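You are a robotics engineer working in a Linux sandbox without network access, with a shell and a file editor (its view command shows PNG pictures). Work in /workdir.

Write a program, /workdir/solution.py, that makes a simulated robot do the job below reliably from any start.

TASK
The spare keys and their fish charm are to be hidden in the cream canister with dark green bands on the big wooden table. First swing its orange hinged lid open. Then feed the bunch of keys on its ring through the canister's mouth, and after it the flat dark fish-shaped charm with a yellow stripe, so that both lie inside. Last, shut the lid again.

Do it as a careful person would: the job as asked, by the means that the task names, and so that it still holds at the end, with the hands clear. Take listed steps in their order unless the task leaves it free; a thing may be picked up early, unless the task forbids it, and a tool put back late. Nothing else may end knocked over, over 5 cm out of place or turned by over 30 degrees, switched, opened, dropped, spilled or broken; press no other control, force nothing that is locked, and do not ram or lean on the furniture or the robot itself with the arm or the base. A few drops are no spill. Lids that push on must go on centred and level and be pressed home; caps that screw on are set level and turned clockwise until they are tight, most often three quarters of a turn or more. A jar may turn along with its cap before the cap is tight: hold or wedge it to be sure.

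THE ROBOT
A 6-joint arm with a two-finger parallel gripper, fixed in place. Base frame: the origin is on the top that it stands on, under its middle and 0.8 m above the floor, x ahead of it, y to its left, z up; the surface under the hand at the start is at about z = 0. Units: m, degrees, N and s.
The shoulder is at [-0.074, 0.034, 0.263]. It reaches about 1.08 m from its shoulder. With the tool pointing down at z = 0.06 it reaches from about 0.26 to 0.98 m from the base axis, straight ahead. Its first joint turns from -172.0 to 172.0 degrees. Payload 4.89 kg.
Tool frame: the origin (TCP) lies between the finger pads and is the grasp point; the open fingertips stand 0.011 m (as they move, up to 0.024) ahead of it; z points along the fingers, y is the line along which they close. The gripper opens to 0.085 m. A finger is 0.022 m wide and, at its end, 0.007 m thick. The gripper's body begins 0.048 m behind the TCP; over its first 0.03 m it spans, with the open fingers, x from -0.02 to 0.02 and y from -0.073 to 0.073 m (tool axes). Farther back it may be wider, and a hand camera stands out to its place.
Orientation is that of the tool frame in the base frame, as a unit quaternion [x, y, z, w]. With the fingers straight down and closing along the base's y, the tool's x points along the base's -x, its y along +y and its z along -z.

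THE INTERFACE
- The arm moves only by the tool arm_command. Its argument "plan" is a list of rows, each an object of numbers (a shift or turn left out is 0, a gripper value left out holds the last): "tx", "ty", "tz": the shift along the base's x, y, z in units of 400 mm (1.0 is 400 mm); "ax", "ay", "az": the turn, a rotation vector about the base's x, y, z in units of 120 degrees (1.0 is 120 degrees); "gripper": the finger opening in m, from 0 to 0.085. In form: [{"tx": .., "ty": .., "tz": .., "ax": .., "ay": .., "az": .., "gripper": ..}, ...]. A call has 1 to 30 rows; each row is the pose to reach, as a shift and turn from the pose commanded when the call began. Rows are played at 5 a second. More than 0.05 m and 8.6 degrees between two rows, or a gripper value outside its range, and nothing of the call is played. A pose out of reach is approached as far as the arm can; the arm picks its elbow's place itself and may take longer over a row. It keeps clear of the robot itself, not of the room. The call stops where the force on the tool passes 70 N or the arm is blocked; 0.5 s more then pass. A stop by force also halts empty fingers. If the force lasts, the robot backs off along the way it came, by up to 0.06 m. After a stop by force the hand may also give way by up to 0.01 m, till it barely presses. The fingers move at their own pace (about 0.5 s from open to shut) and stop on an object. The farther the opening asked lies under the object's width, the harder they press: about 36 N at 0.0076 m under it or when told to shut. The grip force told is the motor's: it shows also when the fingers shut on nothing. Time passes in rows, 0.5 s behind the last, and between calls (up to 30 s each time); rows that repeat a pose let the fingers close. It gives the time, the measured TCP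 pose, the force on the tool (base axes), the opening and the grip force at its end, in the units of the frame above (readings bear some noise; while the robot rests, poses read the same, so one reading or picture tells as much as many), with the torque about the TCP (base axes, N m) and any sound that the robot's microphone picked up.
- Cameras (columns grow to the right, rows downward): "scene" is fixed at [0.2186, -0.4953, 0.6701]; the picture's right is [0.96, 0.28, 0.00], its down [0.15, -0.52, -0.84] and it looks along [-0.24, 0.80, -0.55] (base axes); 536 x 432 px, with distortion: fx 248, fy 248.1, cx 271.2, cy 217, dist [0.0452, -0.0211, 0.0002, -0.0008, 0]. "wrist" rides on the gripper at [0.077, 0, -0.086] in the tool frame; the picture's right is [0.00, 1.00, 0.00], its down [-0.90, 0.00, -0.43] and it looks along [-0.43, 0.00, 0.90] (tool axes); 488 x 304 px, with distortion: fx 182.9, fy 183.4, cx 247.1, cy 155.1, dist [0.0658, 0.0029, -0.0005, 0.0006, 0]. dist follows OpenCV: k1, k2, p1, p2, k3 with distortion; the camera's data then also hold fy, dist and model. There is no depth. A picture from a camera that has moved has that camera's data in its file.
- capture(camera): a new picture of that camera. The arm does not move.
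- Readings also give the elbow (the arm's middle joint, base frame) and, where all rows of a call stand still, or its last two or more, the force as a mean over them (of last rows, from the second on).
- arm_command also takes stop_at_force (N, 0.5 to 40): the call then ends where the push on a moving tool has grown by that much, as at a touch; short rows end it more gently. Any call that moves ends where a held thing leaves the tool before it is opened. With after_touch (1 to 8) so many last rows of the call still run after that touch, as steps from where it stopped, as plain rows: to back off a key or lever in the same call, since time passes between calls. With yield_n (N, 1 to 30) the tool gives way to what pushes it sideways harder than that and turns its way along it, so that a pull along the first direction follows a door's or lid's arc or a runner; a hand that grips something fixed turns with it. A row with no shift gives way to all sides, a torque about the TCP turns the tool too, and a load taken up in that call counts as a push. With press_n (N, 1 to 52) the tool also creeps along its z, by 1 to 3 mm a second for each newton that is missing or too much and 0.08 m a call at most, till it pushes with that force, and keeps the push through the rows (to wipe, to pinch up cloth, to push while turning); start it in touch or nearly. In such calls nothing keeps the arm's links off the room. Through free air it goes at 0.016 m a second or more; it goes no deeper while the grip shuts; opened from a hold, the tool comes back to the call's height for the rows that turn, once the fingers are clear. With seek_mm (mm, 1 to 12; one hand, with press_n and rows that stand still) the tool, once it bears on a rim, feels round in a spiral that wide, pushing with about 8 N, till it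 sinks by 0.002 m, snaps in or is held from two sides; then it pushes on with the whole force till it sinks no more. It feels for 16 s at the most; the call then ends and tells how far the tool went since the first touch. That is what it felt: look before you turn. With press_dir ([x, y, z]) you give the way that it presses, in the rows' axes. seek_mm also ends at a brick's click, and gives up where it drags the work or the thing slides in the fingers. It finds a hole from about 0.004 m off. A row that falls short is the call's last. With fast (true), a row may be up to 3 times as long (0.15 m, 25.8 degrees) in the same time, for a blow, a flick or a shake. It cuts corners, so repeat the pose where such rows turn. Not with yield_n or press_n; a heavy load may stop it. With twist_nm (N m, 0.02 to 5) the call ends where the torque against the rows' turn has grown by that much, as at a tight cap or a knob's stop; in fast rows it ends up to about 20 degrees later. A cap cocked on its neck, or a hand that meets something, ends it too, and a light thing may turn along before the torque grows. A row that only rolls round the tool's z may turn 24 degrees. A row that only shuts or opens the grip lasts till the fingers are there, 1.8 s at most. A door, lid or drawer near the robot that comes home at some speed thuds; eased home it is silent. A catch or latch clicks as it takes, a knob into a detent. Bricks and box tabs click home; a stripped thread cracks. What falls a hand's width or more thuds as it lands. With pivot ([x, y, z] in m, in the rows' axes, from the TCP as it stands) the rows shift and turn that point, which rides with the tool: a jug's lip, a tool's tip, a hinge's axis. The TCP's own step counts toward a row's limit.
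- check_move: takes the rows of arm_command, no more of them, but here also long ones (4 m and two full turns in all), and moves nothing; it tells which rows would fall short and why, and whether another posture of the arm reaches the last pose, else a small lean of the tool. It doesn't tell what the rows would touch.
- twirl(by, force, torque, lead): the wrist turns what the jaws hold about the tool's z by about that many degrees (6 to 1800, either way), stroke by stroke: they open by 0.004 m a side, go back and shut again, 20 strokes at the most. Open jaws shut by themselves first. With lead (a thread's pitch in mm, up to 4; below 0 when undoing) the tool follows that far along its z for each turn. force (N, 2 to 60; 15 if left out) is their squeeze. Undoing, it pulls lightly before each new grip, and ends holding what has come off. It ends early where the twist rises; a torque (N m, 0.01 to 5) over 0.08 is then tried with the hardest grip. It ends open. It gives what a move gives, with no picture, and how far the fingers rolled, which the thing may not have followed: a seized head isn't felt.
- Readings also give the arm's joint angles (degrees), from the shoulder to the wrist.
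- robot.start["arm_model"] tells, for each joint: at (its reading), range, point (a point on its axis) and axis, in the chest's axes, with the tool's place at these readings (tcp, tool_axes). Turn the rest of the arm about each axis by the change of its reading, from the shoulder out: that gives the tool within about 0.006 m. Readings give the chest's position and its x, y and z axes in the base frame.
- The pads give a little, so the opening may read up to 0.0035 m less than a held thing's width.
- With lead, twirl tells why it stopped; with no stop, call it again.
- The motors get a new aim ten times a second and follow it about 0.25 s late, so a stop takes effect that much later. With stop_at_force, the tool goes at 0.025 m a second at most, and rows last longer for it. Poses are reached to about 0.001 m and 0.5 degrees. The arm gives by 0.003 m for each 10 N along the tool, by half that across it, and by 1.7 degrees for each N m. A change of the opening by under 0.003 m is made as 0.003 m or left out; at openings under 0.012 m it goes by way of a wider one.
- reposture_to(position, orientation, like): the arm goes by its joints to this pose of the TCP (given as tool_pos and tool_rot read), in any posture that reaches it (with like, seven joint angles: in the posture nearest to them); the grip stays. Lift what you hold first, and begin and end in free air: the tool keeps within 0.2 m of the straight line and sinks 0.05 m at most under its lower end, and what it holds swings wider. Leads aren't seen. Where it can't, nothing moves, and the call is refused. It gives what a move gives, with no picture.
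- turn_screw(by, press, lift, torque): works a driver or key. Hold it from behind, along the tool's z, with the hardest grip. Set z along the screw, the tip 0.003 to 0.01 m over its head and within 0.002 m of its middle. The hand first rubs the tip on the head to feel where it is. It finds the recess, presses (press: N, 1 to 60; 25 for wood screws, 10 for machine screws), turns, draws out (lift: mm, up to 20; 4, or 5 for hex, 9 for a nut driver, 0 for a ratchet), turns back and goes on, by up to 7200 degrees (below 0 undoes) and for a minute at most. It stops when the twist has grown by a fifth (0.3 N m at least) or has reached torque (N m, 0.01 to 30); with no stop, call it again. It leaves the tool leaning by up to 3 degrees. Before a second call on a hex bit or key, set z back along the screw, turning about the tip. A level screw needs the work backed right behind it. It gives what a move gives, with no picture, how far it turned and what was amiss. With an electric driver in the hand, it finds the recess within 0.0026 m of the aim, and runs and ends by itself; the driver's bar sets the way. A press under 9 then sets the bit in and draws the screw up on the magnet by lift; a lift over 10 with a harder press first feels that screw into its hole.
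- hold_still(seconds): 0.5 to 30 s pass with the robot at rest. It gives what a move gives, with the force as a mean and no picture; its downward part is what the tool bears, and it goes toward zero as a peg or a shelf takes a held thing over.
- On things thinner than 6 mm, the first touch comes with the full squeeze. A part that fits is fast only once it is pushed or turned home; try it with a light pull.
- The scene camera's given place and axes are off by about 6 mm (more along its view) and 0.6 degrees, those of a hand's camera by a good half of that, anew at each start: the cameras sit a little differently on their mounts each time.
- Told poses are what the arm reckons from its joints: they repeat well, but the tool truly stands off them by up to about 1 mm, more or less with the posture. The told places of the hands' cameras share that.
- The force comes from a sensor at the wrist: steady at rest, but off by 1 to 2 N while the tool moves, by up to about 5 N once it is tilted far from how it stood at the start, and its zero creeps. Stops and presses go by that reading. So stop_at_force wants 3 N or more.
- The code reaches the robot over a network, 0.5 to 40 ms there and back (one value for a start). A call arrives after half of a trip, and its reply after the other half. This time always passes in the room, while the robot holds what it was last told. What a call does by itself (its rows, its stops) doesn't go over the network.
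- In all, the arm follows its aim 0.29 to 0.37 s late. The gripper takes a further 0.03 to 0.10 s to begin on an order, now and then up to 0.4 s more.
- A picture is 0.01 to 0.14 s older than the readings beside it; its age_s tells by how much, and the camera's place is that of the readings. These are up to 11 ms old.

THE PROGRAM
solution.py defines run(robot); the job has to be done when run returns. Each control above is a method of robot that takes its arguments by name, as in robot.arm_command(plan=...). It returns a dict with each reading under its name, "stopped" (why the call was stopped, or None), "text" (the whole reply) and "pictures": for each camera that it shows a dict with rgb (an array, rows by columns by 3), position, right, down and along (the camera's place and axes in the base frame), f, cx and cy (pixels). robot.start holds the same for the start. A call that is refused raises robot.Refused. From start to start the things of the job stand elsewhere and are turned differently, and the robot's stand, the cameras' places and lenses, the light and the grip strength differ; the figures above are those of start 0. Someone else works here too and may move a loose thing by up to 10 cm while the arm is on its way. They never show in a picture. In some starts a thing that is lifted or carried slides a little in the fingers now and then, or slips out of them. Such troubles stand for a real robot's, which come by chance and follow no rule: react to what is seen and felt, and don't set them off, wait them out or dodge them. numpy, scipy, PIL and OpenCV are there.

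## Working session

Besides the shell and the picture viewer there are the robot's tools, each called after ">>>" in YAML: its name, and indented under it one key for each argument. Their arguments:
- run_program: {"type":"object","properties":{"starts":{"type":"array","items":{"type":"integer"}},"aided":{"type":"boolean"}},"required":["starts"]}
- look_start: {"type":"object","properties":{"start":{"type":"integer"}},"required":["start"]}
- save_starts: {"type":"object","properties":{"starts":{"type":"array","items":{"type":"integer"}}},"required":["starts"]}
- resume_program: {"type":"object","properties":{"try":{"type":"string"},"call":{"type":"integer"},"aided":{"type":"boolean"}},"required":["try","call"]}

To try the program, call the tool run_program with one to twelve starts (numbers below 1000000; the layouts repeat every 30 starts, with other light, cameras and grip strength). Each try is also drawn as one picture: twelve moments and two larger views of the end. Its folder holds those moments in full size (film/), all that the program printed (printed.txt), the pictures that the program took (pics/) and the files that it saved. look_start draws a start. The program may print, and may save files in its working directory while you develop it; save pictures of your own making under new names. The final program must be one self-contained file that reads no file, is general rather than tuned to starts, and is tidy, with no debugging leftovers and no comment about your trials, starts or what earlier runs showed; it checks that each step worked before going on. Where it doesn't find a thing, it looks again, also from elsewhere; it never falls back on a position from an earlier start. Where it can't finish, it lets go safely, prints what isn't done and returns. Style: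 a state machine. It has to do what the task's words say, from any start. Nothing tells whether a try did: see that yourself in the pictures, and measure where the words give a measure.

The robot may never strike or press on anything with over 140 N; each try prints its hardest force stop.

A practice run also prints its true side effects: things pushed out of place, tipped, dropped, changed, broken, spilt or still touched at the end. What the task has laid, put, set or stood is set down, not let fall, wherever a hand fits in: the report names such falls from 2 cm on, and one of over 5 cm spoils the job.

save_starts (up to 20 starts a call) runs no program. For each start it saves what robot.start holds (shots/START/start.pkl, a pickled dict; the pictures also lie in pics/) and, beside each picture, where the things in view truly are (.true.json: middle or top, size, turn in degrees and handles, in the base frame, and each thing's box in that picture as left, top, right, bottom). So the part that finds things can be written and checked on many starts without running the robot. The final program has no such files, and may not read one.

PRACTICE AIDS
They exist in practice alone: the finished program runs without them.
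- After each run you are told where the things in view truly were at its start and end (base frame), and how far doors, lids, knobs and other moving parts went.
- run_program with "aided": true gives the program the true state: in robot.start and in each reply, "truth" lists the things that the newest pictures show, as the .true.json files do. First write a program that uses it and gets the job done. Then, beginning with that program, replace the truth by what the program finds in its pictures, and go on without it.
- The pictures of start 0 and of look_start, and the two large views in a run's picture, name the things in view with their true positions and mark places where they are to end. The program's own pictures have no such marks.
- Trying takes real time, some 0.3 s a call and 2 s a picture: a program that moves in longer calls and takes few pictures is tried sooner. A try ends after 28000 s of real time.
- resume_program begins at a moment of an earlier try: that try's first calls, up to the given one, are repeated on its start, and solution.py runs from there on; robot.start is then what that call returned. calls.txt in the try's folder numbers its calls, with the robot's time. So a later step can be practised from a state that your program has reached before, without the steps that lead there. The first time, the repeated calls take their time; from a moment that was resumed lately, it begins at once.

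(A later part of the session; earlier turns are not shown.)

```bash
cd /workdir && ls -la . src dev && cat dev/build.sh && wc -l src/*
```

```text
.:
total 100
drwxr-xr-x  9 agent agent  4096 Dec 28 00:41 .
drwxr-xr-x 22 root  root   4096 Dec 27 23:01 ..
drwxr-xr-x  2 agent agent  4096 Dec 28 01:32 __pycache__
drwxr-xr-x  2 agent agent  4096 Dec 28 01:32 dev
drwxr-xr-x  2 agent agent  4096 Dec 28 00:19 pics
drwxr-xr-x 34 agent agent  4096 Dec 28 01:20 runs
drwxr-xr-x 32 agent agent  4096 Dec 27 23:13 shots
-rw-r--r--  1 agent agent 60370 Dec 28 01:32 solution.py
drwxr-xr-x  2 agent agent  4096 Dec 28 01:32 src
drwxr-xr-x  3 agent agent  4096 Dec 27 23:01 start0
-rw-r--r--  1 agent agent   769 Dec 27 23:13 survey.py

dev:
total 52
drwxr-xr-x 2 agent agent 4096 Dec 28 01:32 .
drwxr-xr-x 9 agent agent 4096 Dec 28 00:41 ..
-rw-r--r-- 1 agent agent 3783 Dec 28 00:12 base.py
-rw-r--r-- 1 agent agent  425 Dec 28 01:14 brief.py
-rwxr-xr-x 1 agent agent  225 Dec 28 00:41 build.sh
-rw-r--r-- 1 agent agent 1270 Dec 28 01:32 cal.pkl
-rw-r--r-- 1 agent agent 1428 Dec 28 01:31 data.py
-rw-r--r-- 1 agent agent 1475 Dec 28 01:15 exp1.py
-rw-r--r-- 1 agent agent  729 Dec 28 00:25 layouts.py
-rw-r--r-- 1 agent agent 3594 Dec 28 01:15 log.py
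-rw-r--r-- 1 agent agent  789 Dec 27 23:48 mont.py
-rw-r--r-- 1 agent agent 1352 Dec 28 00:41 truth.py
-rw-r--r-- 1 agent agent 1333 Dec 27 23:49 vis.py

src:
total 88
drwxr-xr-x 2 agent agent  4096 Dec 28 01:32 .
drwxr-xr-x 9 agent agent  4096 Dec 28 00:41 ..
-rw-r--r-- 1 agent agent  3161 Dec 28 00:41 00_head.py
-rw-r--r-- 1 agent agent  4584 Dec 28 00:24 10_models.py
-rw-r--r-- 1 agent agent  2776 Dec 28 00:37 15_things.py
-rw-r--r-- 1 agent agent  4838 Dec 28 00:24 20_kin.py
-rw-r--r-- 1 agent agent 14946 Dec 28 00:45 30_plan.py
-rw-r--r-- 1 agent agent  3103 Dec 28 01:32 40_picture.py
-rw-r--r-- 1 agent agent  7170 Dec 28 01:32 45_cansight.py
-rw-r--r-- 1 agent agent   630 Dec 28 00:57 50_sight.py
-rw-r--r-- 1 agent agent  2394 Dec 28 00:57 60_arm.py
-rw-r--r-- 1 agent agent 16768 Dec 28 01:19 70_job.py
#!/bin/bash
# usage: build.sh [log] [truth] ...
cd /workdir; cat src/[0-9]*.py > /tmp/t.py; cp /tmp/t.py solution.py
for x in "$@"; do cat dev/$x.py >> solution.py; done
python3 -m py_compile solution.py && wc -l solution.py
   91 src/00_head.py
  102 src/10_models.py
   74 src/15_things.py
   86 src/20_kin.py
  253 src/30_plan.py
   56 src/40_picture.py
  142 src/45_cansight.py
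   13 src/50_sight.py
   60 src/60_arm.py
  377 src/70_job.py
 1254 total
```

```bash
cd /workdir && cat src/00_head.py src/10_models.py src/15_things.py src/20_kin.py
```

```text
"""Hide the keys and their fish charm in the tea canister.

A state machine (class Job) finds the canister, swings its lid open, feeds the keys and then the
fish through the mouth and shuts the lid. Things are found by laying models of their shapes over
the pictures; every motion is checked against a model of the arm and the canister before it is made.
Lengths are in metres and angles in radians, in the robot's base frame, unless said otherwise.
"""
import itertools
from collections import Counter
from contextlib import contextmanager
from dataclasses import dataclass, replace
from enum import Enum, auto
from functools import lru_cache

import cv2
import numpy as np
from scipy.spatial.transform import Rotation

DEG = np.pi / 180
UP = np.array([0.0, 0.0, 1.0])


class Setback(Exception):
    """A step did not work; the state machine decides how to go on."""


# ------------------------------------------------------------------------------------ geometry

def unit(v):
    return v / np.linalg.norm(v, axis=-1, keepdims=True)


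def heading(angle):
    """Level unit vectors at these angles from the x axis."""
    return np.stack([np.cos(angle), np.sin(angle), np.zeros_like(angle)], -1)


def turn(axis, angle):
    return Rotation.from_rotvec(unit(np.asarray(axis, float)) * angle).as_matrix()


def wrap(angle):
    return (angle + np.pi) % (2 * np.pi) - np.pi


def frame(position, rotation=np.eye(3)):
    pose = np.eye(4)
    pose[:3, :3], pose[:3, 3] = rotation, position
    return pose


def shifted(pose, shift):
    return frame(pose[:3, 3] + shift, pose[:3, :3])


def apply(poses, points):
    """Points (n, 3) given in one frame or a stack of frames, in the frames' parent."""
    return points @ np.swapaxes(poses[..., :3, :3], -1, -2) + poses[..., None, :3, 3]


def pointing_down(yaw, tilt=0.0, lean=0.0):
    """Tool axes with x along `yaw`, then tilted about the tool's y and leant about its x."""
    level = np.column_stack([heading(yaw), heading(yaw - np.pi / 2), -UP])
    return level @ turn([0, 1, 0], tilt) @ turn([1, 0, 0], lean)


def slant(poses):
    """The angle between the tool's z and straight down."""
    return np.arccos(np.clip(-poses[..., 2, 2], -1, 1))


def line(start, end, step, spin=8 * DEG):
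    """Poses on the straight way from `start` (left out) to `end`."""
    shift = end[:3, 3] - start[:3, 3]
    twist = Rotation.from_matrix(end[:3, :3] @ start[:3, :3].T).as_rotvec()
    count = int(max(1, np.ceil(np.linalg.norm(shift) / step), np.ceil(np.linalg.norm(twist) / spin)))
    return np.array([frame(start[:3, 3] + part * shift,
                           Rotation.from_rotvec(part * twist).as_matrix() @ start[:3, :3])
                     for part in np.arange(1, count + 1) / count])


def circle(radius, z=0.0, count=48):
    return radius * heading(np.arange(count) * 2 * np.pi / count) + z * UP


def box_distance(*spans):
    """Signed distance to a box, given (coordinate, low, high) for each of its axes."""
    out = [np.maximum(low - value, value - high) for value, low, high in spans]
    return np.sqrt(sum(np.maximum(o, 0) ** 2 for o in out)) + np.minimum(np.maximum.reduce(out), 0)


# -------------------------------------------------------------------------------- the canister

BODY_RADIUS, MOUTH_RADIUS, RIM_HEIGHT, FLOOR_HEIGHT = 0.050, 0.047, 0.130, 0.004
HINGE_BACK, HINGE_HEIGHT = 0.054, 0.131
LID_RADIUS, LID_THICKNESS = 0.0515, 0.006
LID_TOP = HINGE_HEIGHT + LID_THICKNESS
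TAB_END, TAB_WIDTH = 0.118, 0.020           # the tab's end is measured from the hinge
WIDE_OPEN, OPEN_ENOUGH = 105 * DEG, 97 * DEG


@dataclass(frozen=True)
class Canister:
    x: float
    y: float
    yaw: float = 0.0        # from the middle towards the shut lid's tab
    angle: float = 0.0      # how far the lid is open

    @property
    def foot(self):
        return np.array([self.x, self.y, 0.0])

    def lid_frame(self, angle=None):
        """At the hinge, with x along the lid to its tab and z out of the lid's top."""
        angle = self.angle if angle is None else angle
        return frame(self.foot - HINGE_BACK * heading(self.yaw) + HINGE_HEIGHT * UP,
                     turn(UP, self.yaw) @ turn([0, -1, 0], angle))

    def body_distance(self, points):
        radius = np.hypot(points[..., 0] - self.x, points[..., 1] - self.y)
        return box_distance((radius, MOUTH_RADIUS, BODY_RADIUS), (points[..., 2], -1, RIM_HEIGHT))

    def lid_distance(self, points, angle=None):
        angle = self.angle if angle is None else angle
        shut = self.lid_frame(0.0)
        ahead, across, high = np.moveaxis((points - shut[:3, 3]) @ shut[:3, :3], -1, 0)
        along = ahead * np.cos(angle) + high * np.sin(angle)
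        above = (high * np.cos(angle) - ahead * np.sin(angle), 0, LID_THICKNESS)
        disc = box_distance((np.hypot(along - HINGE_BACK, across), -1, LID_RADIUS), above)
        tab = box_distance((along, HINGE_BACK, TAB_END), (across, -TAB_WIDTH / 2, TAB_WIDTH / 2), above)
        return np.minimum(disc, tab)

    def distance(self, points):
        return np.minimum(self.body_distance(points), self.lid_distance(points))


# ------------------------------------------------------------------------------------ the hand

WIDE, FINGER_HALF_WIDTH, FINGER_END = 0.085, 0.011, 0.007
CAMERA_AT = np.array([0.077, 0.0, -0.086])


def tip_length(opening):
    """How far the fingertips stand ahead of the TCP."""
    return np.interp(opening, [0, 0.02, 0.035, 0.045, 0.055, 0.07, WIDE],
                     [0.0243, 0.0241, 0.0231, 0.022, 0.0203, 0.0163, 0.011])


def tip_corners(opening):
    outer = opening / 2 + FINGER_END
    return np.array([(x, y, tip_length(opening))
                     for x in (-FINGER_HALF_WIDTH, FINGER_HALF_WIDTH) for y in (-outer, outer)])


def section(z, x0, x1, y0, y1):
    return np.array([(x0, y0, z), (x1, y0, z), (x1, y1, z), (x0, y1, z)])


def finger_sections(opening):
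    """Cross-sections of each finger and its links in the tool frame, from the tip backwards."""
    tip, gap = tip_length(opening), opening / 2
    knuckle = min(0.066 + gap / 5, 0.074)
    finger = np.array([section(tip, -0.011, 0.011, gap, gap + FINGER_END),
                       section(tip - 0.010, -0.011, 0.011, gap, gap + 0.012),
                       section(tip - 0.038, -0.012, 0.012, gap, gap + 0.016),
                       section(tip - 0.043, -0.014, 0.014, gap - 0.002, min(gap + 0.034, knuckle)),
                       section(tip - 0.060, -0.020, 0.020, gap - 0.008, min(gap + 0.046, knuckle)),
                       section(-0.062, -0.020, 0.020, 0.0, knuckle),
                       section(-0.100, -0.020, 0.020, 0.0, knuckle - 0.006)])
    return [finger, finger * [1, -1, 1]]


def skin(sections, spacing=0.008):
    """Points on the surface that joins these cross-sections."""
    points = []
    for near, far in zip(sections[:-1], sections[1:]):
        for part in np.linspace(0, 1, 2 + int(np.abs(far - near).max() / spacing)):
            ring = near + part * (far - near)
            for a, b in zip(ring, np.roll(ring, -1, 0)):
                points.append(np.linspace(a, b, 1 + int(np.linalg.norm(b - a) / spacing), endpoint=False))
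    return np.concatenate(points)


@lru_cache(maxsize=None)
def hand_points(opening):
    """Points on the fingers, the gripper's body, the box on its back and the camera."""
    parts = [skin(finger) for finger in finger_sections(opening)]
    parts += [circle(0.039, z, 20) for z in np.arange(-0.080, -0.19, -0.012)]
    parts.append(skin([section(z, -0.057, -0.038, -0.020, 0.020) for z in (-0.082, -0.130)], 0.012))
    parts.append(skin([section(z, 0.040, 0.102, -0.017, 0.017) for z in (-0.080, -0.128)], 0.012))
    return np.concatenate(parts)


# ------------------------------------------------------------------------ the keys and the fish

@dataclass(frozen=True)
class Grip:
    """A place to pinch a thing, in its own frame; `yaw` is the direction of the tool's x."""
    x: float
    y: float
    yaw: float
    width: float
    opening: float
    cost: float


@dataclass(frozen=True, eq=False)
class Shape:
    """A flat thing: its parts as (look, corners in mm) from the bottom up, and where to pinch it."""
    name: str
    height: float
    parts: tuple
    grips: tuple

    @property
    def outline(self):
        corners = np.concatenate([part for _, part in self.parts]).astype(np.float32)
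        hull = cv2.convexHull(corners)[:, 0] / 1000
        return np.column_stack([hull, np.zeros(len(hull))])


def mirrored(parts):
    return tuple((look, [(x, -y) for x, y in corners]) for look, corners in parts)


def both_ways(x, y, yaw, width, opening, cost, blind_cost=0.0):
    return (Grip(x, y, yaw * DEG, width, opening, cost),
            Grip(x, y, (yaw + 180) * DEG, width, opening, cost + blind_cost))


KEY_PARTS = (
    ("steel", [(3, -18), (8, -11), (30, -25), (30, -30), (26, -32)]),
    ("blue", [(-17, -14), (-13, -7), (7, -12), (-2, -24)]),
    ("brass", [(7, -4), (7, 4), (34, 4), (36.5, 0), (34, -4)]),
    ("steel", [(-12, -11), (-12, 0), (7, 5), (7, -11)]),
    ("wire", [(-34, -2), (-30, 7), (-21, 11), (-12, 7), (-8, -2), (-12, -11), (-21, -15), (-30, -11)]),
    ("steel", [(-2, 19), (4, 10), (25, 25), (26, 30), (21, 32)]),
    ("dark", [(-21, 10), (-10, -5), (0, -3), (7, 5), (-2, 20), (-7, 22)]))
KEYS = Shape("keys", 0.007, KEY_PARTS,
             both_ways(0.030, 0.0, 180, 0.0088, 0.017, 0.0, 1.5)
             + both_ways(0.019, 0.0265, 215, 0.0088, 0.018, 0.6, 1.5)
             + both_ways(-0.030, -0.002, 0, 0.0256, 0.035, 1.5, 1.5))

FISH_BODY = [(-34, 4), (-28, 13), (-16, 18), (-3, 19.5), (9, 17), (18, 9.5), (35, 11),
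             (35, -11), (18, -9.5), (9, -17), (-3, -19.5), (-16, -18), (-28, -13), (-34, -4)]
FISH = Shape("fish", 0.006, (("dark", FISH_BODY), ("yellow", [(-13, -16), (-13, 16), (-1.5, 16), (-1.5, -16)])),
             both_ways(-0.005, 0.0, 0, 0.039, 0.052, 0.0)
             + both_ways(0.029, 0.0, 180, 0.020, 0.034, 0.9, 0.7)
             + both_ways(0.0005, 0.0, 90, 0.069, 0.081, 3.0)
             + sum((both_ways(-0.005, 0.0, skew, 0.039, 0.052 + (skew / 400) ** 2, (skew / 20) ** 2)
                    for skew in (-12, 12, -24, 24, -34, 34, -42, 42)), ()))


@dataclass(frozen=True)
class Lying:
    """A thing as it lies on the table."""
    shape: Shape
    x: float
    y: float
    yaw: float
    score: float = 0.0

    @property
    def pose(self):
        return frame([self.x, self.y, self.shape.height / 2], turn(UP, self.yaw))


# -------------------------------------------------------------------------- the arm's postures

SWING, REACH, HEIGHT, PITCH, LEAN, ROLL = range(6)


class Linkage:
    """Kinematics of the arm, elbow up.

    A posture is (first joint, reach and height of the wrist in the arm's plane, outward pitch and
    sideways lean of the tool, last joint). Straight lines between postures stay within reach.
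    """

    def __init__(self, start):
        model = start["arm_model"]
        chest = np.array(start["chest position"])
        hub, shoulder, _, elbow, wrist, knee, _ = np.array(model["point"]) + chest
        side, tool_z = np.array(model["axis"][1]), np.array(model["tool_axes"][2])
        to_tcp = np.array(model["tcp"]) + chest - knee

        def in_plane(v):
            return np.linalg.norm(v - (v @ side) * side)

        self.hub = hub
        self.upper_arm, self.forearm = in_plane(elbow - shoulder), in_plane(wrist - elbow)
        self.upper_side, self.fore_side, self.tool_side = [(p - hub) @ side for p in (shoulder, elbow, knee)]
        self.tool_length = to_tcp @ tool_z
        self.wrist_length = np.linalg.norm(to_tcp - self.tool_length * tool_z)
        self.swing_limit, self.roll_limit = [(model["range"][j][1] - 4) * DEG for j in (0, 6)]

    def _axes(self, postures):
        out, side = heading(postures[..., SWING]), heading(postures[..., SWING] + np.pi / 2)
        pitch, lean = postures[..., PITCH, None], postures[..., LEAN, None]
        link = out * np.cos(pitch) + UP * np.sin(pitch)
        tool_z = (out * np.sin(pitch) - UP * np.cos(pitch)) * np.cos(lean) + side * np.sin(lean)
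        wrist = self.hub + postures[..., REACH, None] * out + postures[..., HEIGHT, None] * UP
        return out, side, link, tool_z, wrist

    def poses(self, postures):
        _, side, link, tool_z, wrist = self._axes(postures)
        roll = postures[..., ROLL, None]
        tool_x = -link * np.cos(roll) - np.cross(tool_z, link) * np.sin(roll)
        tcp = wrist + self.tool_side * side + self.wrist_length * link + self.tool_length * tool_z
        poses = np.zeros(postures.shape[:-1] + (4, 4))
        poses[..., :3, :] = np.stack([tool_x, np.cross(tool_z, tool_x), tool_z, tcp], -1)
        poses[..., 3, 3] = 1
        return poses

    def postures(self, poses):
        tool_x, tool_z = poses[..., :3, 0], poses[..., :3, 2]
        neck = poses[..., :3, 3] - self.tool_length * tool_z - self.hub
        radius = np.maximum(np.hypot(neck[..., 0], neck[..., 1]), self.tool_side)
        swing = np.arctan2(neck[..., 1], neck[..., 0]) - np.arcsin(self.tool_side / radius)
        out, side = heading(swing), heading(swing + np.pi / 2)
        link = unit(np.cross(tool_z, side))
        wrist = neck - self.wrist_length * link
        return np.stack([swing, (wrist * out).sum(-1), wrist[..., 2],
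                         np.arctan2(link[..., 2], (link * out).sum(-1)),
                         np.arcsin(np.clip((tool_z * side).sum(-1), -1, 1)),
                         np.arctan2((np.cross(tool_x, link) * tool_z).sum(-1), -(tool_x * link).sum(-1))], -1)

    def allows(self, postures, spare=0.006):
        span = np.hypot(postures[..., REACH], postures[..., HEIGHT])
        return ((span < self.upper_arm + self.forearm - spare) & (postures[..., REACH] > 0.135 + spare)
                & (np.abs(postures[..., SWING]) < self.swing_limit)
                & (np.abs(postures[..., ROLL]) < self.roll_limit - 6 * spare)
                & (np.abs(postures[..., LEAN]) < 65 * DEG)
                & (postures[..., PITCH] > -60 * DEG) & (postures[..., PITCH] < 80 * DEG))

    def balls(self, postures):
        """Middles (..., n, 3) and radii (n) of balls that cover the arm from its elbow to the flange."""
        out, side, link, tool_z, wrist = self._axes(postures)
        span = np.hypot(postures[..., REACH], postures[..., HEIGHT])
        bend = (self.upper_arm ** 2 + span ** 2 - self.forearm ** 2) / (2 * self.upper_arm * span)
        rise = (np.arctan2(postures[..., HEIGHT], postures[..., REACH]) + np.arccos(np.clip(bend, -1, 1)))[..., None]
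        elbow = self.hub + self.upper_arm * (out * np.cos(rise) + UP * np.sin(rise))
        knee = wrist + self.tool_side * side
        neck = knee + self.wrist_length * link
        rods = [(elbow + self.fore_side * side, elbow + self.upper_side * side, 4, 0.065),
                (elbow + self.fore_side * side, wrist + self.fore_side * side, 12, 0.045),
                (wrist - 0.015 * side, knee, 6, 0.044),
                (knee - 0.02 * link, neck, 5, 0.044),
                (neck - 0.02 * tool_z, neck + 0.06 * tool_z, 4, 0.042)]
        middles = np.concatenate([np.linspace(a, b, count, axis=-2) for a, b, count, _ in rods], -2)
        return middles, np.concatenate([np.full(count, radius) for _, _, count, radius in rods])
```

```bash
cd /workdir && cat src/30_plan.py src/40_picture.py
```

```text
# ------------------------------------------------------------------------------------ planning

CLUTTER_HEIGHT = 0.15       # the hand travels above whatever else stands near the job
MAST_AT, MAST_RADIUS = (-0.097, -0.160), 0.025      # the pole on the robot's own stand
MARGIN = 0.010              # room kept between the robot and the canister
HOVER = 0.05                # how far above a grasp the hand stops to look
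PUSH_RADIUS = 0.088         # where the fingertips push the lid, from its hinge
PAD_END = np.array(list(itertools.product(np.linspace(-1, 1, 12) * FINGER_HALF_WIDTH, [0], np.linspace(-0.012, 0, 7))))


@dataclass(frozen=True, eq=False)
class Grasp:
    grip: Grip
    tilt: float
    pose: np.ndarray
    cost: float


class Planner:
    """Chooses tool poses that the arm reaches without meeting the canister, the mast or the fixed camera."""

    def __init__(self, start):
        self.linkage = Linkage(start)
        self.scene_camera = np.array(start["pictures"]["scene"]["position"])

    def room(self, postures, can, opening, held=None, lid_angles=None, free_tips=0.0):
        """Least distance to an obstacle in each posture; the front `free_tips` may touch the lid."""
        poses = self.linkage.poses(postures)
        middles, radii = self.linkage.balls(postures)
        room = (np.minimum(np.linalg.norm(middles - self.scene_camera, axis=-1) - 0.05,
                           np.linalg.norm(middles[..., :2] - MAST_AT, axis=-1) - MAST_RADIUS) - radii).min(-1)
        if can is None:
            return room
        local = hand_points(round(opening, 3))
        local = local if held is None else np.concatenate([local, held])
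        points = apply(poses, local)
        angles = None if lid_angles is None else lid_angles[:, None]
        behind_tips = local[:, 2] <= tip_length(opening) - free_tips if free_tips else slice(None)
        return np.minimum.reduce([
            room, can.body_distance(points).min(-1), can.lid_distance(points[:, behind_tips], angles).min(-1),
            (np.minimum(can.body_distance(middles), can.lid_distance(middles, angles)) - radii).min(-1)])

    def room_along(self, poses, can, opening, **options):
        """Least room on the way through these poses; negative if the arm cannot follow it."""
        postures = self.linkage.postures(poses)
        if not self.linkage.allows(postures).all() or np.abs(np.diff(postures[:, ROLL])).max(initial=0) > np.pi:
            return -1.0
        return self.room(postures, can, opening, **options).min()

    def lowest(self, postures, held=None):
        local = hand_points(WIDE)[::5]
        local = np.concatenate([local, tip_corners(0.0)] + ([] if held is None else [held]))
        return apply(self.linkage.poses(postures), local)[..., 2].min(-1)

    def raised(self, posture, floor, held):
        """The posture straight above this one with the hand over `floor`, pitched out if need be."""
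        pose = self.linkage.poses(posture)
        for pitch in np.arange(0, 50, 4) * DEG:
            axes = turn(heading(posture[SWING] - np.pi / 2), pitch) @ pose[:3, :3]
            lifted = self.linkage.postures(frame(pose[:3, 3], axes))
            lifted[ROLL] = posture[ROLL]
            lifted[HEIGHT] += max(0.0, floor - self.lowest(lifted, held))
            if self.linkage.allows(lifted, spare=0.002):
                return lifted
        return None

    def between(self, stops, step):
        """Postures along the straight legs through these stops, close enough for one row each."""
        path = [stops[0]]
        for a, b in zip(stops[:-1], stops[1:]):
            tcp = self.linkage.poses(np.linspace(a, b, 25))[:, :3, 3]
            length = 24 * np.linalg.norm(np.diff(tcp, axis=0), axis=1).max()
            change = np.abs(b - a)
            spin = np.hypot(change[SWING], change[PITCH]) + change[LEAN] + change[ROLL]
            count = int(np.ceil(max(length / step, spin / min(8 * DEG, step / 0.17))))
            path.extend(np.linspace(a, b, count + 1)[1:])

    def route(self, start, goal, can, opening, held=None, step=0.04):
        """Poses from `start` to `goal`: up over the clutter and the canister, across and down."""
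        first, last = self.linkage.postures(start), self.linkage.postures(goal)
        if not self.linkage.allows(last, spare=0.002):
            return None
        ends = self.room(np.array([first, last]), can, opening, held).min()

        def ways():
            if np.linalg.norm(goal[:2, 3] - start[:2, 3]) < 0.04 and np.abs(last - first)[PITCH:].max() < 30 * DEG:
                yield [first, last]
            for floor in np.arange(CLUTTER_HEIGHT, 0.32, 0.03):
                yield [first, self.raised(first, floor, held), self.raised(last, floor, held), last]
            dice = np.random.default_rng(0)
            for _ in range(150):
                floor = dice.uniform(0.2, 0.3)
                leave, arrive = [end + dice.normal(size=6) * [0.06, 0.03, 0, 0.15, 0.15, 0] * dice.integers(2)
                                 for end in (first, last)]
                yield [first, leave + 0.02 * np.eye(6)[HEIGHT], self.raised(leave, floor, held),
                       self.raised(arrive, floor, held), arrive + 0.02 * np.eye(6)[HEIGHT], last]

        for need in (min(2 * MARGIN, ends - 0.002), min(MARGIN / 2, ends - 0.002)):
            for stops in itertools.islice(ways(), None if need <= MARGIN / 2 else 8):
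                if any(stop is None for stop in stops):
                    continue
                samples = self.between(stops, 0.012)
                if (self.linkage.allows(samples, spare=0.0).all()
                        and self.lowest(samples, held).min() > self.lowest(samples[[0, -1]], held).min() - 0.01
                        and all(self.room(samples[k::4], can, opening, held).min(initial=1) > need for k in range(4))):
                    return self.linkage.poses(self.between(stops, step))
        return None

    def grasp(self, thing, can, grip, tilt):
        """This pinch with the fingertips on the table, or None if there is no room for it."""
        axes = pointing_down(thing.yaw + grip.yaw, tilt)
        pad = (PAD_END + [0, 0, tip_length(grip.width)]) @ axes.T
        bottom = pad[:, 2].min()
        tcp = apply(thing.pose, np.array([[grip.x, grip.y, 0]]))[0] - pad[pad[:, 2] < bottom + 0.005].mean(0)
        pose = frame([tcp[0], tcp[1], -bottom], axes)
        room = self.room_along(line(shifted(pose, HOVER * UP), shifted(pose, -0.002 * UP), 0.018), can, grip.opening)
        if room < MARGIN / 2:
            return None
        posture = self.linkage.postures(pose)
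        tight = max(0.0, 1 - room / (2.5 * MARGIN))
        stretched = not self.linkage.allows(posture, spare=0.02)
        hanging = (thing.pose[:3, 3] - pose[:3, 3]) @ axes[:, 2] - tip_length(grip.width)
        return Grasp(grip, tilt, pose, grip.cost + (tilt / (25 * DEG)) ** 2 + 5 * tight ** 2 - 60 * hanging
                     + 0.5 * stretched + 0.05 * abs(posture[ROLL]))

    def grasps(self, thing, can):
        """The ways to pinch a lying thing, best first."""
        found = [self.grasp(thing, can, grip, tilt)
                 for grip, tilt in itertools.product(thing.shape.grips, np.arange(-50, 51, 5) * DEG)]
        return sorted(filter(None, found), key=lambda grasp: grasp.cost)

    def view(self, spot, height, can, now, points=None, roll=None, held=None):
        """A tool pose that puts the camera about `height` over `spot`, with `points` in its sight."""
        roll = self.linkage.postures(now)[ROLL] if roll is None else roll
        inward = unit((self.linkage.hub - spot) * [1, 1, 0])
        poses, costs = [], []
        for back, lower in itertools.product((0, 0.05, 0.1, 0.17, 0.25), (0, 0.04)):
            eye = spot + (height - lower) * UP + back * inward
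            aim = turn(np.cross(inward, UP), -np.arctan2(back, height - lower))
            for yaw, tilt in itertools.product(np.arange(0, 360, 15), (0, 7, 14, 21)):
                axes = aim @ pointing_down(yaw * DEG, tilt * DEG)
                poses.append(frame(eye - axes @ CAMERA_AT, axes))
                costs.append(12 * back + 15 * lower + abs(tilt - 11) / 25)
        poses = np.array(poses)
        postures = self.linkage.postures(poses)
        costs = np.array(costs) + 0.4 * np.abs(postures[:, ROLL] - roll)
        points = spot[None] if points is None else points
        costs += 12 * (1 - np.array([in_sight(pose, points, can) for pose in poses]))
        for k in np.argsort(costs):
            if (self.linkage.allows(postures[k]) and self.lowest(postures[k], held) > min(height - 0.13, CLUTTER_HEIGHT)
                    and self.room(postures[k][None], can, WIDE, held)[0] > 1.5 * MARGIN):
                return poses[k]
        raise Setback("no place to look from")

    def lookout(self, bearing):
        """A high pose near the robot's own base, looking outward along `bearing`."""
        postures = np.array([[bearing - 11 * DEG, reach, 0.325, 14 * DEG, 0, 0] for reach in np.arange(0.29, 0.5, 0.02)])
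        return self.linkage.poses(postures[np.argmax(self.room(postures, None, WIDE) > 2.5 * MARGIN)])

    def lid_lift(self, can, end):
        """The poses that pinch the lid's tab and swing it to `end`: (way in, swing, way out)."""
        best = None
        for pitch, lean, flipped in itertools.product((30, 20, 40, 10, 0, 50), (0, 8, -8, 16, -16, 24, -24), (0, 1)):
            axes = pointing_down(np.pi * (1 - flipped), (1 - 2 * flipped) * pitch * DEG, lean * DEG)
            depth = 0.007 * np.cos(2 * min(pitch, 45) * DEG) + 0.01 * abs(np.sin(lean * DEG))
            corner = np.array([HINGE_BACK + LID_RADIUS + 0.0025, 0, LID_THICKNESS / 2 - depth])
            hold = frame(corner - axes @ [(1 - 2 * flipped) * FINGER_HALF_WIDTH, 0, tip_length(TAB_WIDTH)], axes)
            clear = shifted(hold, -0.045 * axes[:, 2])
            angles = np.linspace(can.angle, end, 21)
            swing = np.array([can.lid_frame(angle) @ hold for angle in angles])
            before, after = can.lid_frame() @ clear, can.lid_frame(end) @ clear
            room = self.room_along(np.concatenate([[before], swing, [after]]), can, 0.04, free_tips=0.04,
                                   lid_angles=np.r_[can.angle, angles, end])
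            cost = (slant(swing[[0, -1]]).max() / (35 * DEG)) ** 2 + (lean / 10) ** 2 + 0.7 * flipped
            if room > 0.001 and (best is None or cost < best[0]):
                best = cost, before, swing, after
        if best is None:
            raise Setback("the lid's tab is out of reach")
        return best[1:]

    def lid_push(self, can, end):
        """Poses that take the shut fingertips along the lid's arc and so push it to `end`."""
        side = np.sign(can.angle - end)
        angles = np.linspace(can.angle + side * (24 if side < 0 else 17) * DEG, end, 30)
        lids = [can.lid_frame(angle) for angle in angles]
        lid_angles = np.minimum(angles, can.angle) if side > 0 else np.maximum(angles, can.angle)
        across = np.cross(UP, unit((can.foot - self.linkage.hub) * [1, 1, 0]))
        best = None
        for skew, outward, trail in itertools.product((0, 180, 15, 165, -15, -165), (0, 8, 16, 24, 32), (0, 12)):
            axes = (turn(across, -outward * DEG) @ turn(lids[0][:3, 1], -side * trail * DEG)
                    @ pointing_down(can.yaw + skew * DEG))
            corners = tip_corners(0.0) @ axes.T
            middle = corners.mean(0)
            poses = []
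            for lid in lids:
                gap = ((middle - corners) @ (side * lid[:3, 2])).max()
                touch = [PUSH_RADIUS, 0, LID_THICKNESS + gap if side > 0 else -gap]
                poses.append(frame(apply(lid, np.array([touch]))[0] - middle, axes))
            path = np.array([shifted(poses[0], 0.05 * UP)] + poses)
            room = self.room_along(path, can, 0.0, free_tips=0.055, lid_angles=np.r_[can.angle, lid_angles])
            cost = (outward / 16) ** 2 + abs(np.sin(skew * DEG)) + 0.2 * (trail == 0) + 0.3 * (skew > 90)
            if room > 0.002 and (best is None or cost < best[0]):
                best = cost, path
        if best is None:
            raise Setback("the lid is out of reach")
        return best[1]

    def feeding(self, can, held, opening, like=None):
        """Poses (over the mouth, as deep as the hand fits) that take the held points into the canister."""
        across = np.cross(UP, unit((can.foot - self.linkage.hub) * [1, 1, 0]))
        choices = [] if like is None else [(-2.0, like[:3, :3])]
        choices += [(0.0, turn(across, -outward * DEG) @ pointing_down(can.yaw + skew * DEG, tilt * DEG))
                    for skew, tilt, outward in itertools.product(range(-120, 121, 20), range(-40, 41, 10), (0, 10))]
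        entering = np.concatenate([held, tip_corners(opening), tip_corners(opening) - [0, 0, 0.012]])
        options = []
        for cost, axes in choices:
            middle, radius = cv2.minEnclosingCircle((entering @ axes.T)[:, :2].astype(np.float32) * 1000)
            over = frame([can.x - middle[0] / 1000, can.y - middle[1] / 1000,
                          RIM_HEIGHT + 0.025 - (entering @ axes[2]).min()], axes)
            posture = self.linkage.postures(over)
            if radius / 1000 < MOUTH_RADIUS - 0.002 and self.linkage.allows(posture):
                options.append((cost + 0.15 * radius + 2 * slant(over) + 0.1 * abs(posture[ROLL]), over))
        best = None
        depths = np.arange(0, 0.09, 0.004)
        for cost, over in sorted(options, key=lambda option: option[0]):
            if best is not None and cost + 30 * 0.085 > best[0]:
                break
            postures = self.linkage.postures(np.array([shifted(over, -depth * UP) for depth in depths]))
            room = self.room(postures, can, opening)
            fits = np.argmin(np.r_[(room > 0.004) & self.linkage.allows(postures), False])
            deep = shifted(over, -depths[max(fits - 1, 0)] * UP)
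            height = apply(deep, held)[:, 2].mean()
            cost += 30 * height + 2 * max(0.0, 1 - room[0] / 0.025)
            if height < RIM_HEIGHT - 0.015 and (best is None or cost < best[0]):
                best = cost, over, deep
        if best is None:
            raise Setback("the hand does not fit over the mouth")
        return best[1:]


def in_sight(pose, points, can):
    """The share of the points that the hand's camera sees, clear of the fingers and the canister."""
    eye = apply(pose, CAMERA_AT[None])[0]
    x, y, z = ((points - eye) @ pose[:3, :3]).T
    depth, down = -0.43 * x + 0.903 * z, -0.903 * x - 0.43 * z
    seen = (np.abs(y) < 1.1 * depth) & (down > -0.72 * depth) & (down < 0.11 * depth)
    if can is not None and points[:, 2].max() < RIM_HEIGHT / 2:
        rays = np.linspace(points, eye, 30)
        seen &= can.distance(rays[2:]).min(0) > 0.006
    return seen.mean()


# ------------------------------------------------------------------------------------ pictures

class Picture:
    """A camera's picture with its place; `tool` and `opening` are given for the hand's camera."""

    def __init__(self, shot, tool=None, opening=WIDE):
        self.shot, self.tool = shot, tool
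        self.axes = np.array([shot["right"], shot["down"], shot["along"]], float)
        self.eye = np.array(shot["position"], float)
        self.rgb = np.asarray(shot["rgb"], np.float32)
        self.warmth = cv2.GaussianBlur(np.log(self.rgb + 12) @ np.float32([1, -0.5, -0.5]), (0, 0), 0.6)
        self.clear = np.ones(self.rgb.shape[:2], np.uint8)
        if tool is not None:
            for finger in finger_sections(opening):
                for near, far in zip(finger[:4], finger[1:5]):
                    self.hide(apply(tool, np.concatenate([near, far])))
            self.clear[int(self.project(apply(tool, np.array([[0.02, 0.0, -0.04]])))[0, 1]):] = 0
            self.clear = cv2.erode(self.clear, np.ones((13, 13), np.uint8))

    def hide(self, points):
        """Leave out the part of the picture that a convex body with these corners covers."""
        cv2.fillConvexPoly(self.clear, cv2.convexHull(self.project(points).round().astype(np.int32)), 0)

    def correct(self, mount_error):
        """Allow for how far the hand's camera sits from its told place (tool axes)."""
        self.eye = np.array(self.shot["position"]) + self.tool[:3, :3] @ mount_error
        return self

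    def project(self, points):
        """Pixel positions; points behind the camera or far off its axis land outside the picture."""
        x, y, depth = np.moveaxis((points - self.eye) @ self.axes.T, -1, 0)
        depth = np.maximum(depth, 1e-6)
        x, y = x / depth, y / depth
        k1, k2, p1, p2, k3 = self.shot["dist"]
        square = x * x + y * y
        far_off = np.maximum(1, np.sqrt(square) / 2)
        x, y, square = x / far_off, y / far_off, square / far_off ** 2
        gain = 1 + square * (k1 + square * (k2 + square * k3))
        column = self.shot["cx"] + self.shot["f"] * (x * gain + 2 * p1 * x * y + p2 * (square + 2 * x * x))
        row = self.shot["cy"] + self.shot["fy"] * (y * gain + 2 * p2 * x * y + p1 * (square + 2 * y * y))
        return np.stack([column, row], -1).astype(np.float32)

    def sample(self, points, image=None):
        """The picture's values at a two-dimensional array of points, and which of them it shows."""
        pixels = self.project(points)
        values = cv2.remap(self.rgb if image is None else image, pixels, None, cv2.INTER_LINEAR,
                           borderMode=cv2.BORDER_REPLICATE)
        return values, cv2.remap(self.clear, pixels, None, cv2.INTER_NEAREST) > 0


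def level_grid(middle, radius, spacing, yaw=0.0):
    """A square of points round `middle`; columns run along `yaw` and rows to the left of it."""
    steps = np.arange(-round(radius / spacing), round(radius / spacing) + 1) * spacing
    return middle + steps[None, :, None] * heading(yaw) + steps[:, None, None] * heading(yaw + np.pi / 2)
```

```bash
cd /workdir && cat src/45_cansight.py src/50_sight.py src/60_arm.py
```

```text
# ------------------------------------------------------------------------- seeing the canister

def lid_outline():
    """Points round the lid and its tab, and the outward directions there, in the lid's frame."""
    around = heading(np.linspace(15, 345, 44) * DEG)
    points, normals = [[HINGE_BACK, 0, 0] + LID_RADIUS * around], [around]
    for side in (-1, 1):
        points.append([(x, side * TAB_WIDTH / 2, 0) for x in TAB_END - np.linspace(0.002, 0.011, 5)])
        normals.append([(0, side, 0)] * 5)
    points.append([(TAB_END, y, 0) for y in np.linspace(-0.008, 0.008, 6)])
    normals.append([(1, 0, 0)] * 6)
    return np.concatenate(points), np.concatenate(normals)


LID_POINTS, LID_NORMALS = lid_outline()


def outline(can, eye):
    """The canister's outline as seen from `eye`: points, outward directions, and which are the lid's."""
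    lid = can.lid_frame()
    eye_at_lid = (eye - lid[:3, 3]) @ lid[:3, :3]
    edge_shows = ((eye_at_lid - LID_POINTS) * LID_NORMALS).sum(-1) > 0
    lid_points = apply(lid, LID_POINTS + np.outer(edge_shows != (eye_at_lid[2] > 0), LID_THICKNESS * UP))
    lid_normals = LID_NORMALS @ lid[:3, :3].T

    around = circle(1.0, count=40)
    offset = (eye - can.foot) * [1, 1, 0]
    wall_shows = around @ offset > BODY_RADIUS
    points = can.foot + BODY_RADIUS * around + np.outer(~wall_shows, RIM_HEIGHT * UP)
    normals, tangents = around, np.cross(UP, around)
    if np.linalg.norm(offset) > 1.3 * BODY_RADIUS:
        grazing = np.arccos(BODY_RADIUS / np.linalg.norm(offset))
        sides = heading(np.arctan2(offset[1], offset[0]) + np.repeat([-grazing, grazing], 12))
        points = np.concatenate([points, can.foot + BODY_RADIUS * sides + np.outer(np.tile(np.linspace(0.01, 0.12, 12), 2), UP)])
        normals, tangents = np.concatenate([normals, sides]), np.concatenate([tangents, np.tile(UP, (24, 1))])
    at_lid = (points - lid[:3, 3]) @ lid[:3, :3]
    part = at_lid[:, 2] / (at_lid[:, 2] - eye_at_lid[2])
    crossing = at_lid + part[:, None] * (eye_at_lid - at_lid)
    free = (part < -0.02) | (part > 1) | (np.hypot(crossing[:, 0] - HINGE_BACK, crossing[:, 1]) > LID_RADIUS + 0.002)

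    points, normals = np.concatenate([lid_points, points[free]]), np.concatenate([lid_normals, normals[free]])
    across = unit(np.cross(np.concatenate([np.cross(lid[:3, 2], lid_normals), tangents[free]]), eye - points))
    outward = across * np.sign((across * normals).sum(-1, keepdims=True))
    return points, outward, np.arange(len(points)) < len(lid_points)


def outline_match(picture, can, gap, shifts=np.zeros((1, 3))):
    """How well the lid's and the body's outlines show, for each shift of the canister.

    The lid is warmer in colour than what is `gap` outside its edge, and the body is cooler. Gives
    the sums of the evidence (shifts, 2) and the numbers of outline points in the picture.
    """
    points, outward, of_lid = outline(can, picture.eye)
    points = points + shifts[:, None]
    inner, inner_shown = picture.sample(points - gap * outward, picture.warmth)
    outer, outer_shown = picture.sample(points + gap * outward, picture.warmth)
    shown = inner_shown & outer_shown
    evidence = shown * np.tanh(np.where(of_lid, 1, -1) * (inner - outer) / 0.3)
    parts = np.column_stack([of_lid, ~of_lid]).astype(float)
    return evidence @ parts, shown @ parts


def climb(score, start, steps, rounds=4):
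    """The nearest peak of `score`, by ever smaller steps along each axis."""
    best, top = np.array(start, float), score(start)
    for scale in 0.5 ** np.arange(rounds):
        for _ in range(6):
            before = top
            for step in np.diag(steps)[np.flatnonzero(steps)] * scale:
                for trial in (best + step, best - step):
                    value = score(trial)
                    if value > top:
                        best, top = trial, value
                        break
            if top == before:
                break
    return best


def fit_quality(picture, can, gap=0.002):
    """(mean evidence along the outline, share of the outline that is in the picture)"""
    evidence, count = outline_match(picture, can, gap)
    return evidence.sum() / max(count.sum(), 1), count.sum() / 100


def search(picture, can, radius, gap):
    """(score, canister) for the best shift of `can` within `radius`."""
    shifts = level_grid(np.zeros(3), radius, gap).reshape(-1, 3)
    evidence, count = outline_match(picture, can, gap, shifts)
    scores = evidence.sum(-1) / (count.sum(-1) + 30)
    x, y, _ = can.foot + shifts[scores.argmax()]
    return scores.max(), replace(can, x=x, y=y)


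def spot_canister(picture):
    """Look all over the arm's reach for an orange disc on top of a cream body."""
    spots = level_grid(np.zeros(3), 1.12, 0.008)
    ring = circle(LID_RADIUS, LID_TOP, 8)
    score = np.zeros(spots.shape[:2])
    for point, outward in zip(ring, circle(0.009, count=8)):
        inner, shown = picture.sample(spots + point - outward, picture.warmth)
        score += shown * np.tanh((inner - picture.sample(spots + point + outward, picture.warmth)[0]) / 0.3)
    reach = np.linalg.norm(spots, axis=-1)
    peaks = (score == cv2.dilate(score, np.ones((7, 7)))) & (reach > 0.3) & (reach < 1.12)
    found = []
    for x, y, _ in spots[peaks][np.argsort(-score[peaks])[:40]]:
        can = search(picture, Canister(x, y), 0.018, 0.0045)[1]
        evidence, count = outline_match(picture, can, 0.0045)
        found.append(((evidence[0] / (count[0] + 8)).prod() * (evidence.min() > 0), can))
    return max(found, key=lambda item: item[0], default=(0, None))


def measure_shut_canister(pictures, guess):
    """(canister, the camera's mount error) that best fit pictures taken with the hand turned about."""
    first, second = [search(picture.correct(np.zeros(3)), guess, 0.11, 0.005)[1] for picture in pictures]
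    if np.linalg.norm(first.foot - second.foot) > 0.03:
        return None

    def score(values, gap):
        can, mount_error = Canister(*values[:3]), values[3:]
        return (sum(outline_match(picture.correct(mount_error), can, gap)[0].sum() for picture in pictures)
                - (mount_error ** 2).sum() / 0.008 ** 2)

    values = np.r_[(first.foot + second.foot)[:2] / 2, 0, 0, 0, 0]
    for gap in (0.006, 0.003):
        values = climb(lambda v: score(v, gap), values, np.array([1, 1, 0, 1, 1, 1]) * gap / 2, 2)
    values = max((np.r_[values[:2], yaw, values[3:]] for yaw in np.arange(0, 360, 2) * DEG), key=lambda v: score(v, 0.002))
    values = climb(lambda v: score(v, 0.0012), values, np.array([0.001, 0.001, DEG, 0.001, 0.001, 0.002]))
    can, mount_error = Canister(*values[:3]), values[3:]
    return can, mount_error


def fit_canister(picture, can, radius=0.11):
    """The canister as this picture shows it, given roughly how it stands."""
    seen = search(picture, can, radius, 0.007)[1]
    values = np.array([seen.x, seen.y, seen.yaw, seen.angle])
    for gap in (0.006, 0.003, 0.0013):
        values = climb(lambda v: outline_match(picture, Canister(*v), gap)[0].sum(), values,
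                       np.array([0.6, 0.6, 8, 8]) * gap, 3)
    return Canister(*values)


def bare_table(picture, can, radius):
    grid = level_grid(can.foot, 0.42, 0.003)
    rgb, shown = picture.sample(grid)
    r, g, b = np.moveaxis(rgb + 1, -1, 0)
    wood = shown & (g / r > 0.62) & (g / r < 0.92) & (b / g > 0.45) & (b / g < 0.8)
    level = np.log(g)
    wood &= g > 0.7 * np.median(g[wood])
    wood &= np.abs(cv2.GaussianBlur(level, (0, 0), 1.0) - cv2.GaussianBlur(level, (0, 0), 4)) < 0.08
    wood &= np.linalg.norm(grid - picture.eye, axis=-1) < 0.45
    room = cv2.distanceTransform(np.pad(wood, 1).astype(np.uint8), cv2.DIST_L2, 3)[1:-1, 1:-1] * 0.003
    return grid[::7, ::7][room[::7, ::7] > radius]


# ------------------------------------------------------------------------------------- the arm

SHIFT_UNIT, TURN_UNIT, ROWS_PER_CALL = 0.4, 120 * DEG, 20
TOUCH_FORCE = 4.0


class Arm:
    """The robot's controls in terms of tool poses."""

    def __init__(self, robot):
        self.robot = robot
        self.note(robot.start)
        self.aim = self.pose

    def note(self, reply):
        self.pose = frame(reply["tool_pos"], Rotation.from_quat(reply["tool_rot"]).as_matrix())
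        self.opening = reply["opening"]
        return reply

    def row(self, pose):
        shift = (pose[:3, 3] - self.aim[:3, 3]) / SHIFT_UNIT
        twist = Rotation.from_matrix(pose[:3, :3] @ self.aim[:3, :3].T).as_rotvec() / TURN_UNIT
        return dict(zip(("tx", "ty", "tz", "ax", "ay", "az"), map(float, (*shift, *twist))))

    def command(self, rows, **options):
        try:
            return self.note(self.robot.arm_command(plan=rows, **options))["stopped"]
        except self.robot.Refused as refusal:
            raise Setback(f"a move was refused: {refusal}") from None

    def follow(self, poses, opening=None, touch=None):
        """Go through the poses. With `touch` (N), stop at a touch and tell whether there was one."""
        fingers = {} if opening is None else {"gripper": float(opening)}
        options = {} if touch is None else {"stop_at_force": touch}
        for part in np.array_split(poses, -(-len(poses) // ROWS_PER_CALL)):
            stopped = self.command([{**self.row(pose), **fingers} for pose in part], **options)
            miss = np.linalg.norm(self.pose[:3, 3] - part[-1, :3, 3])
            self.aim = self.pose if stopped or miss > 0.002 else part[-1]
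            if stopped and touch:
                return True
            if stopped:
                raise Setback(f"a move was stopped: {stopped}")
            if miss > 0.008:
                raise Setback("the arm fell short of its aim")
        return False

    def go(self, goal, step=0.02, **options):
        return self.follow(line(self.aim, goal, step), **options)

    def rise(self, height):
        self.go(shifted(self.aim, height * UP))

    def set_fingers(self, opening):
        self.command([{"gripper": float(opening)}] * 2)

    def photograph(self):
        reply = self.robot.capture(camera="wrist")
        return Picture(reply["pictures"]["wrist"], self.pose, self.opening)
```

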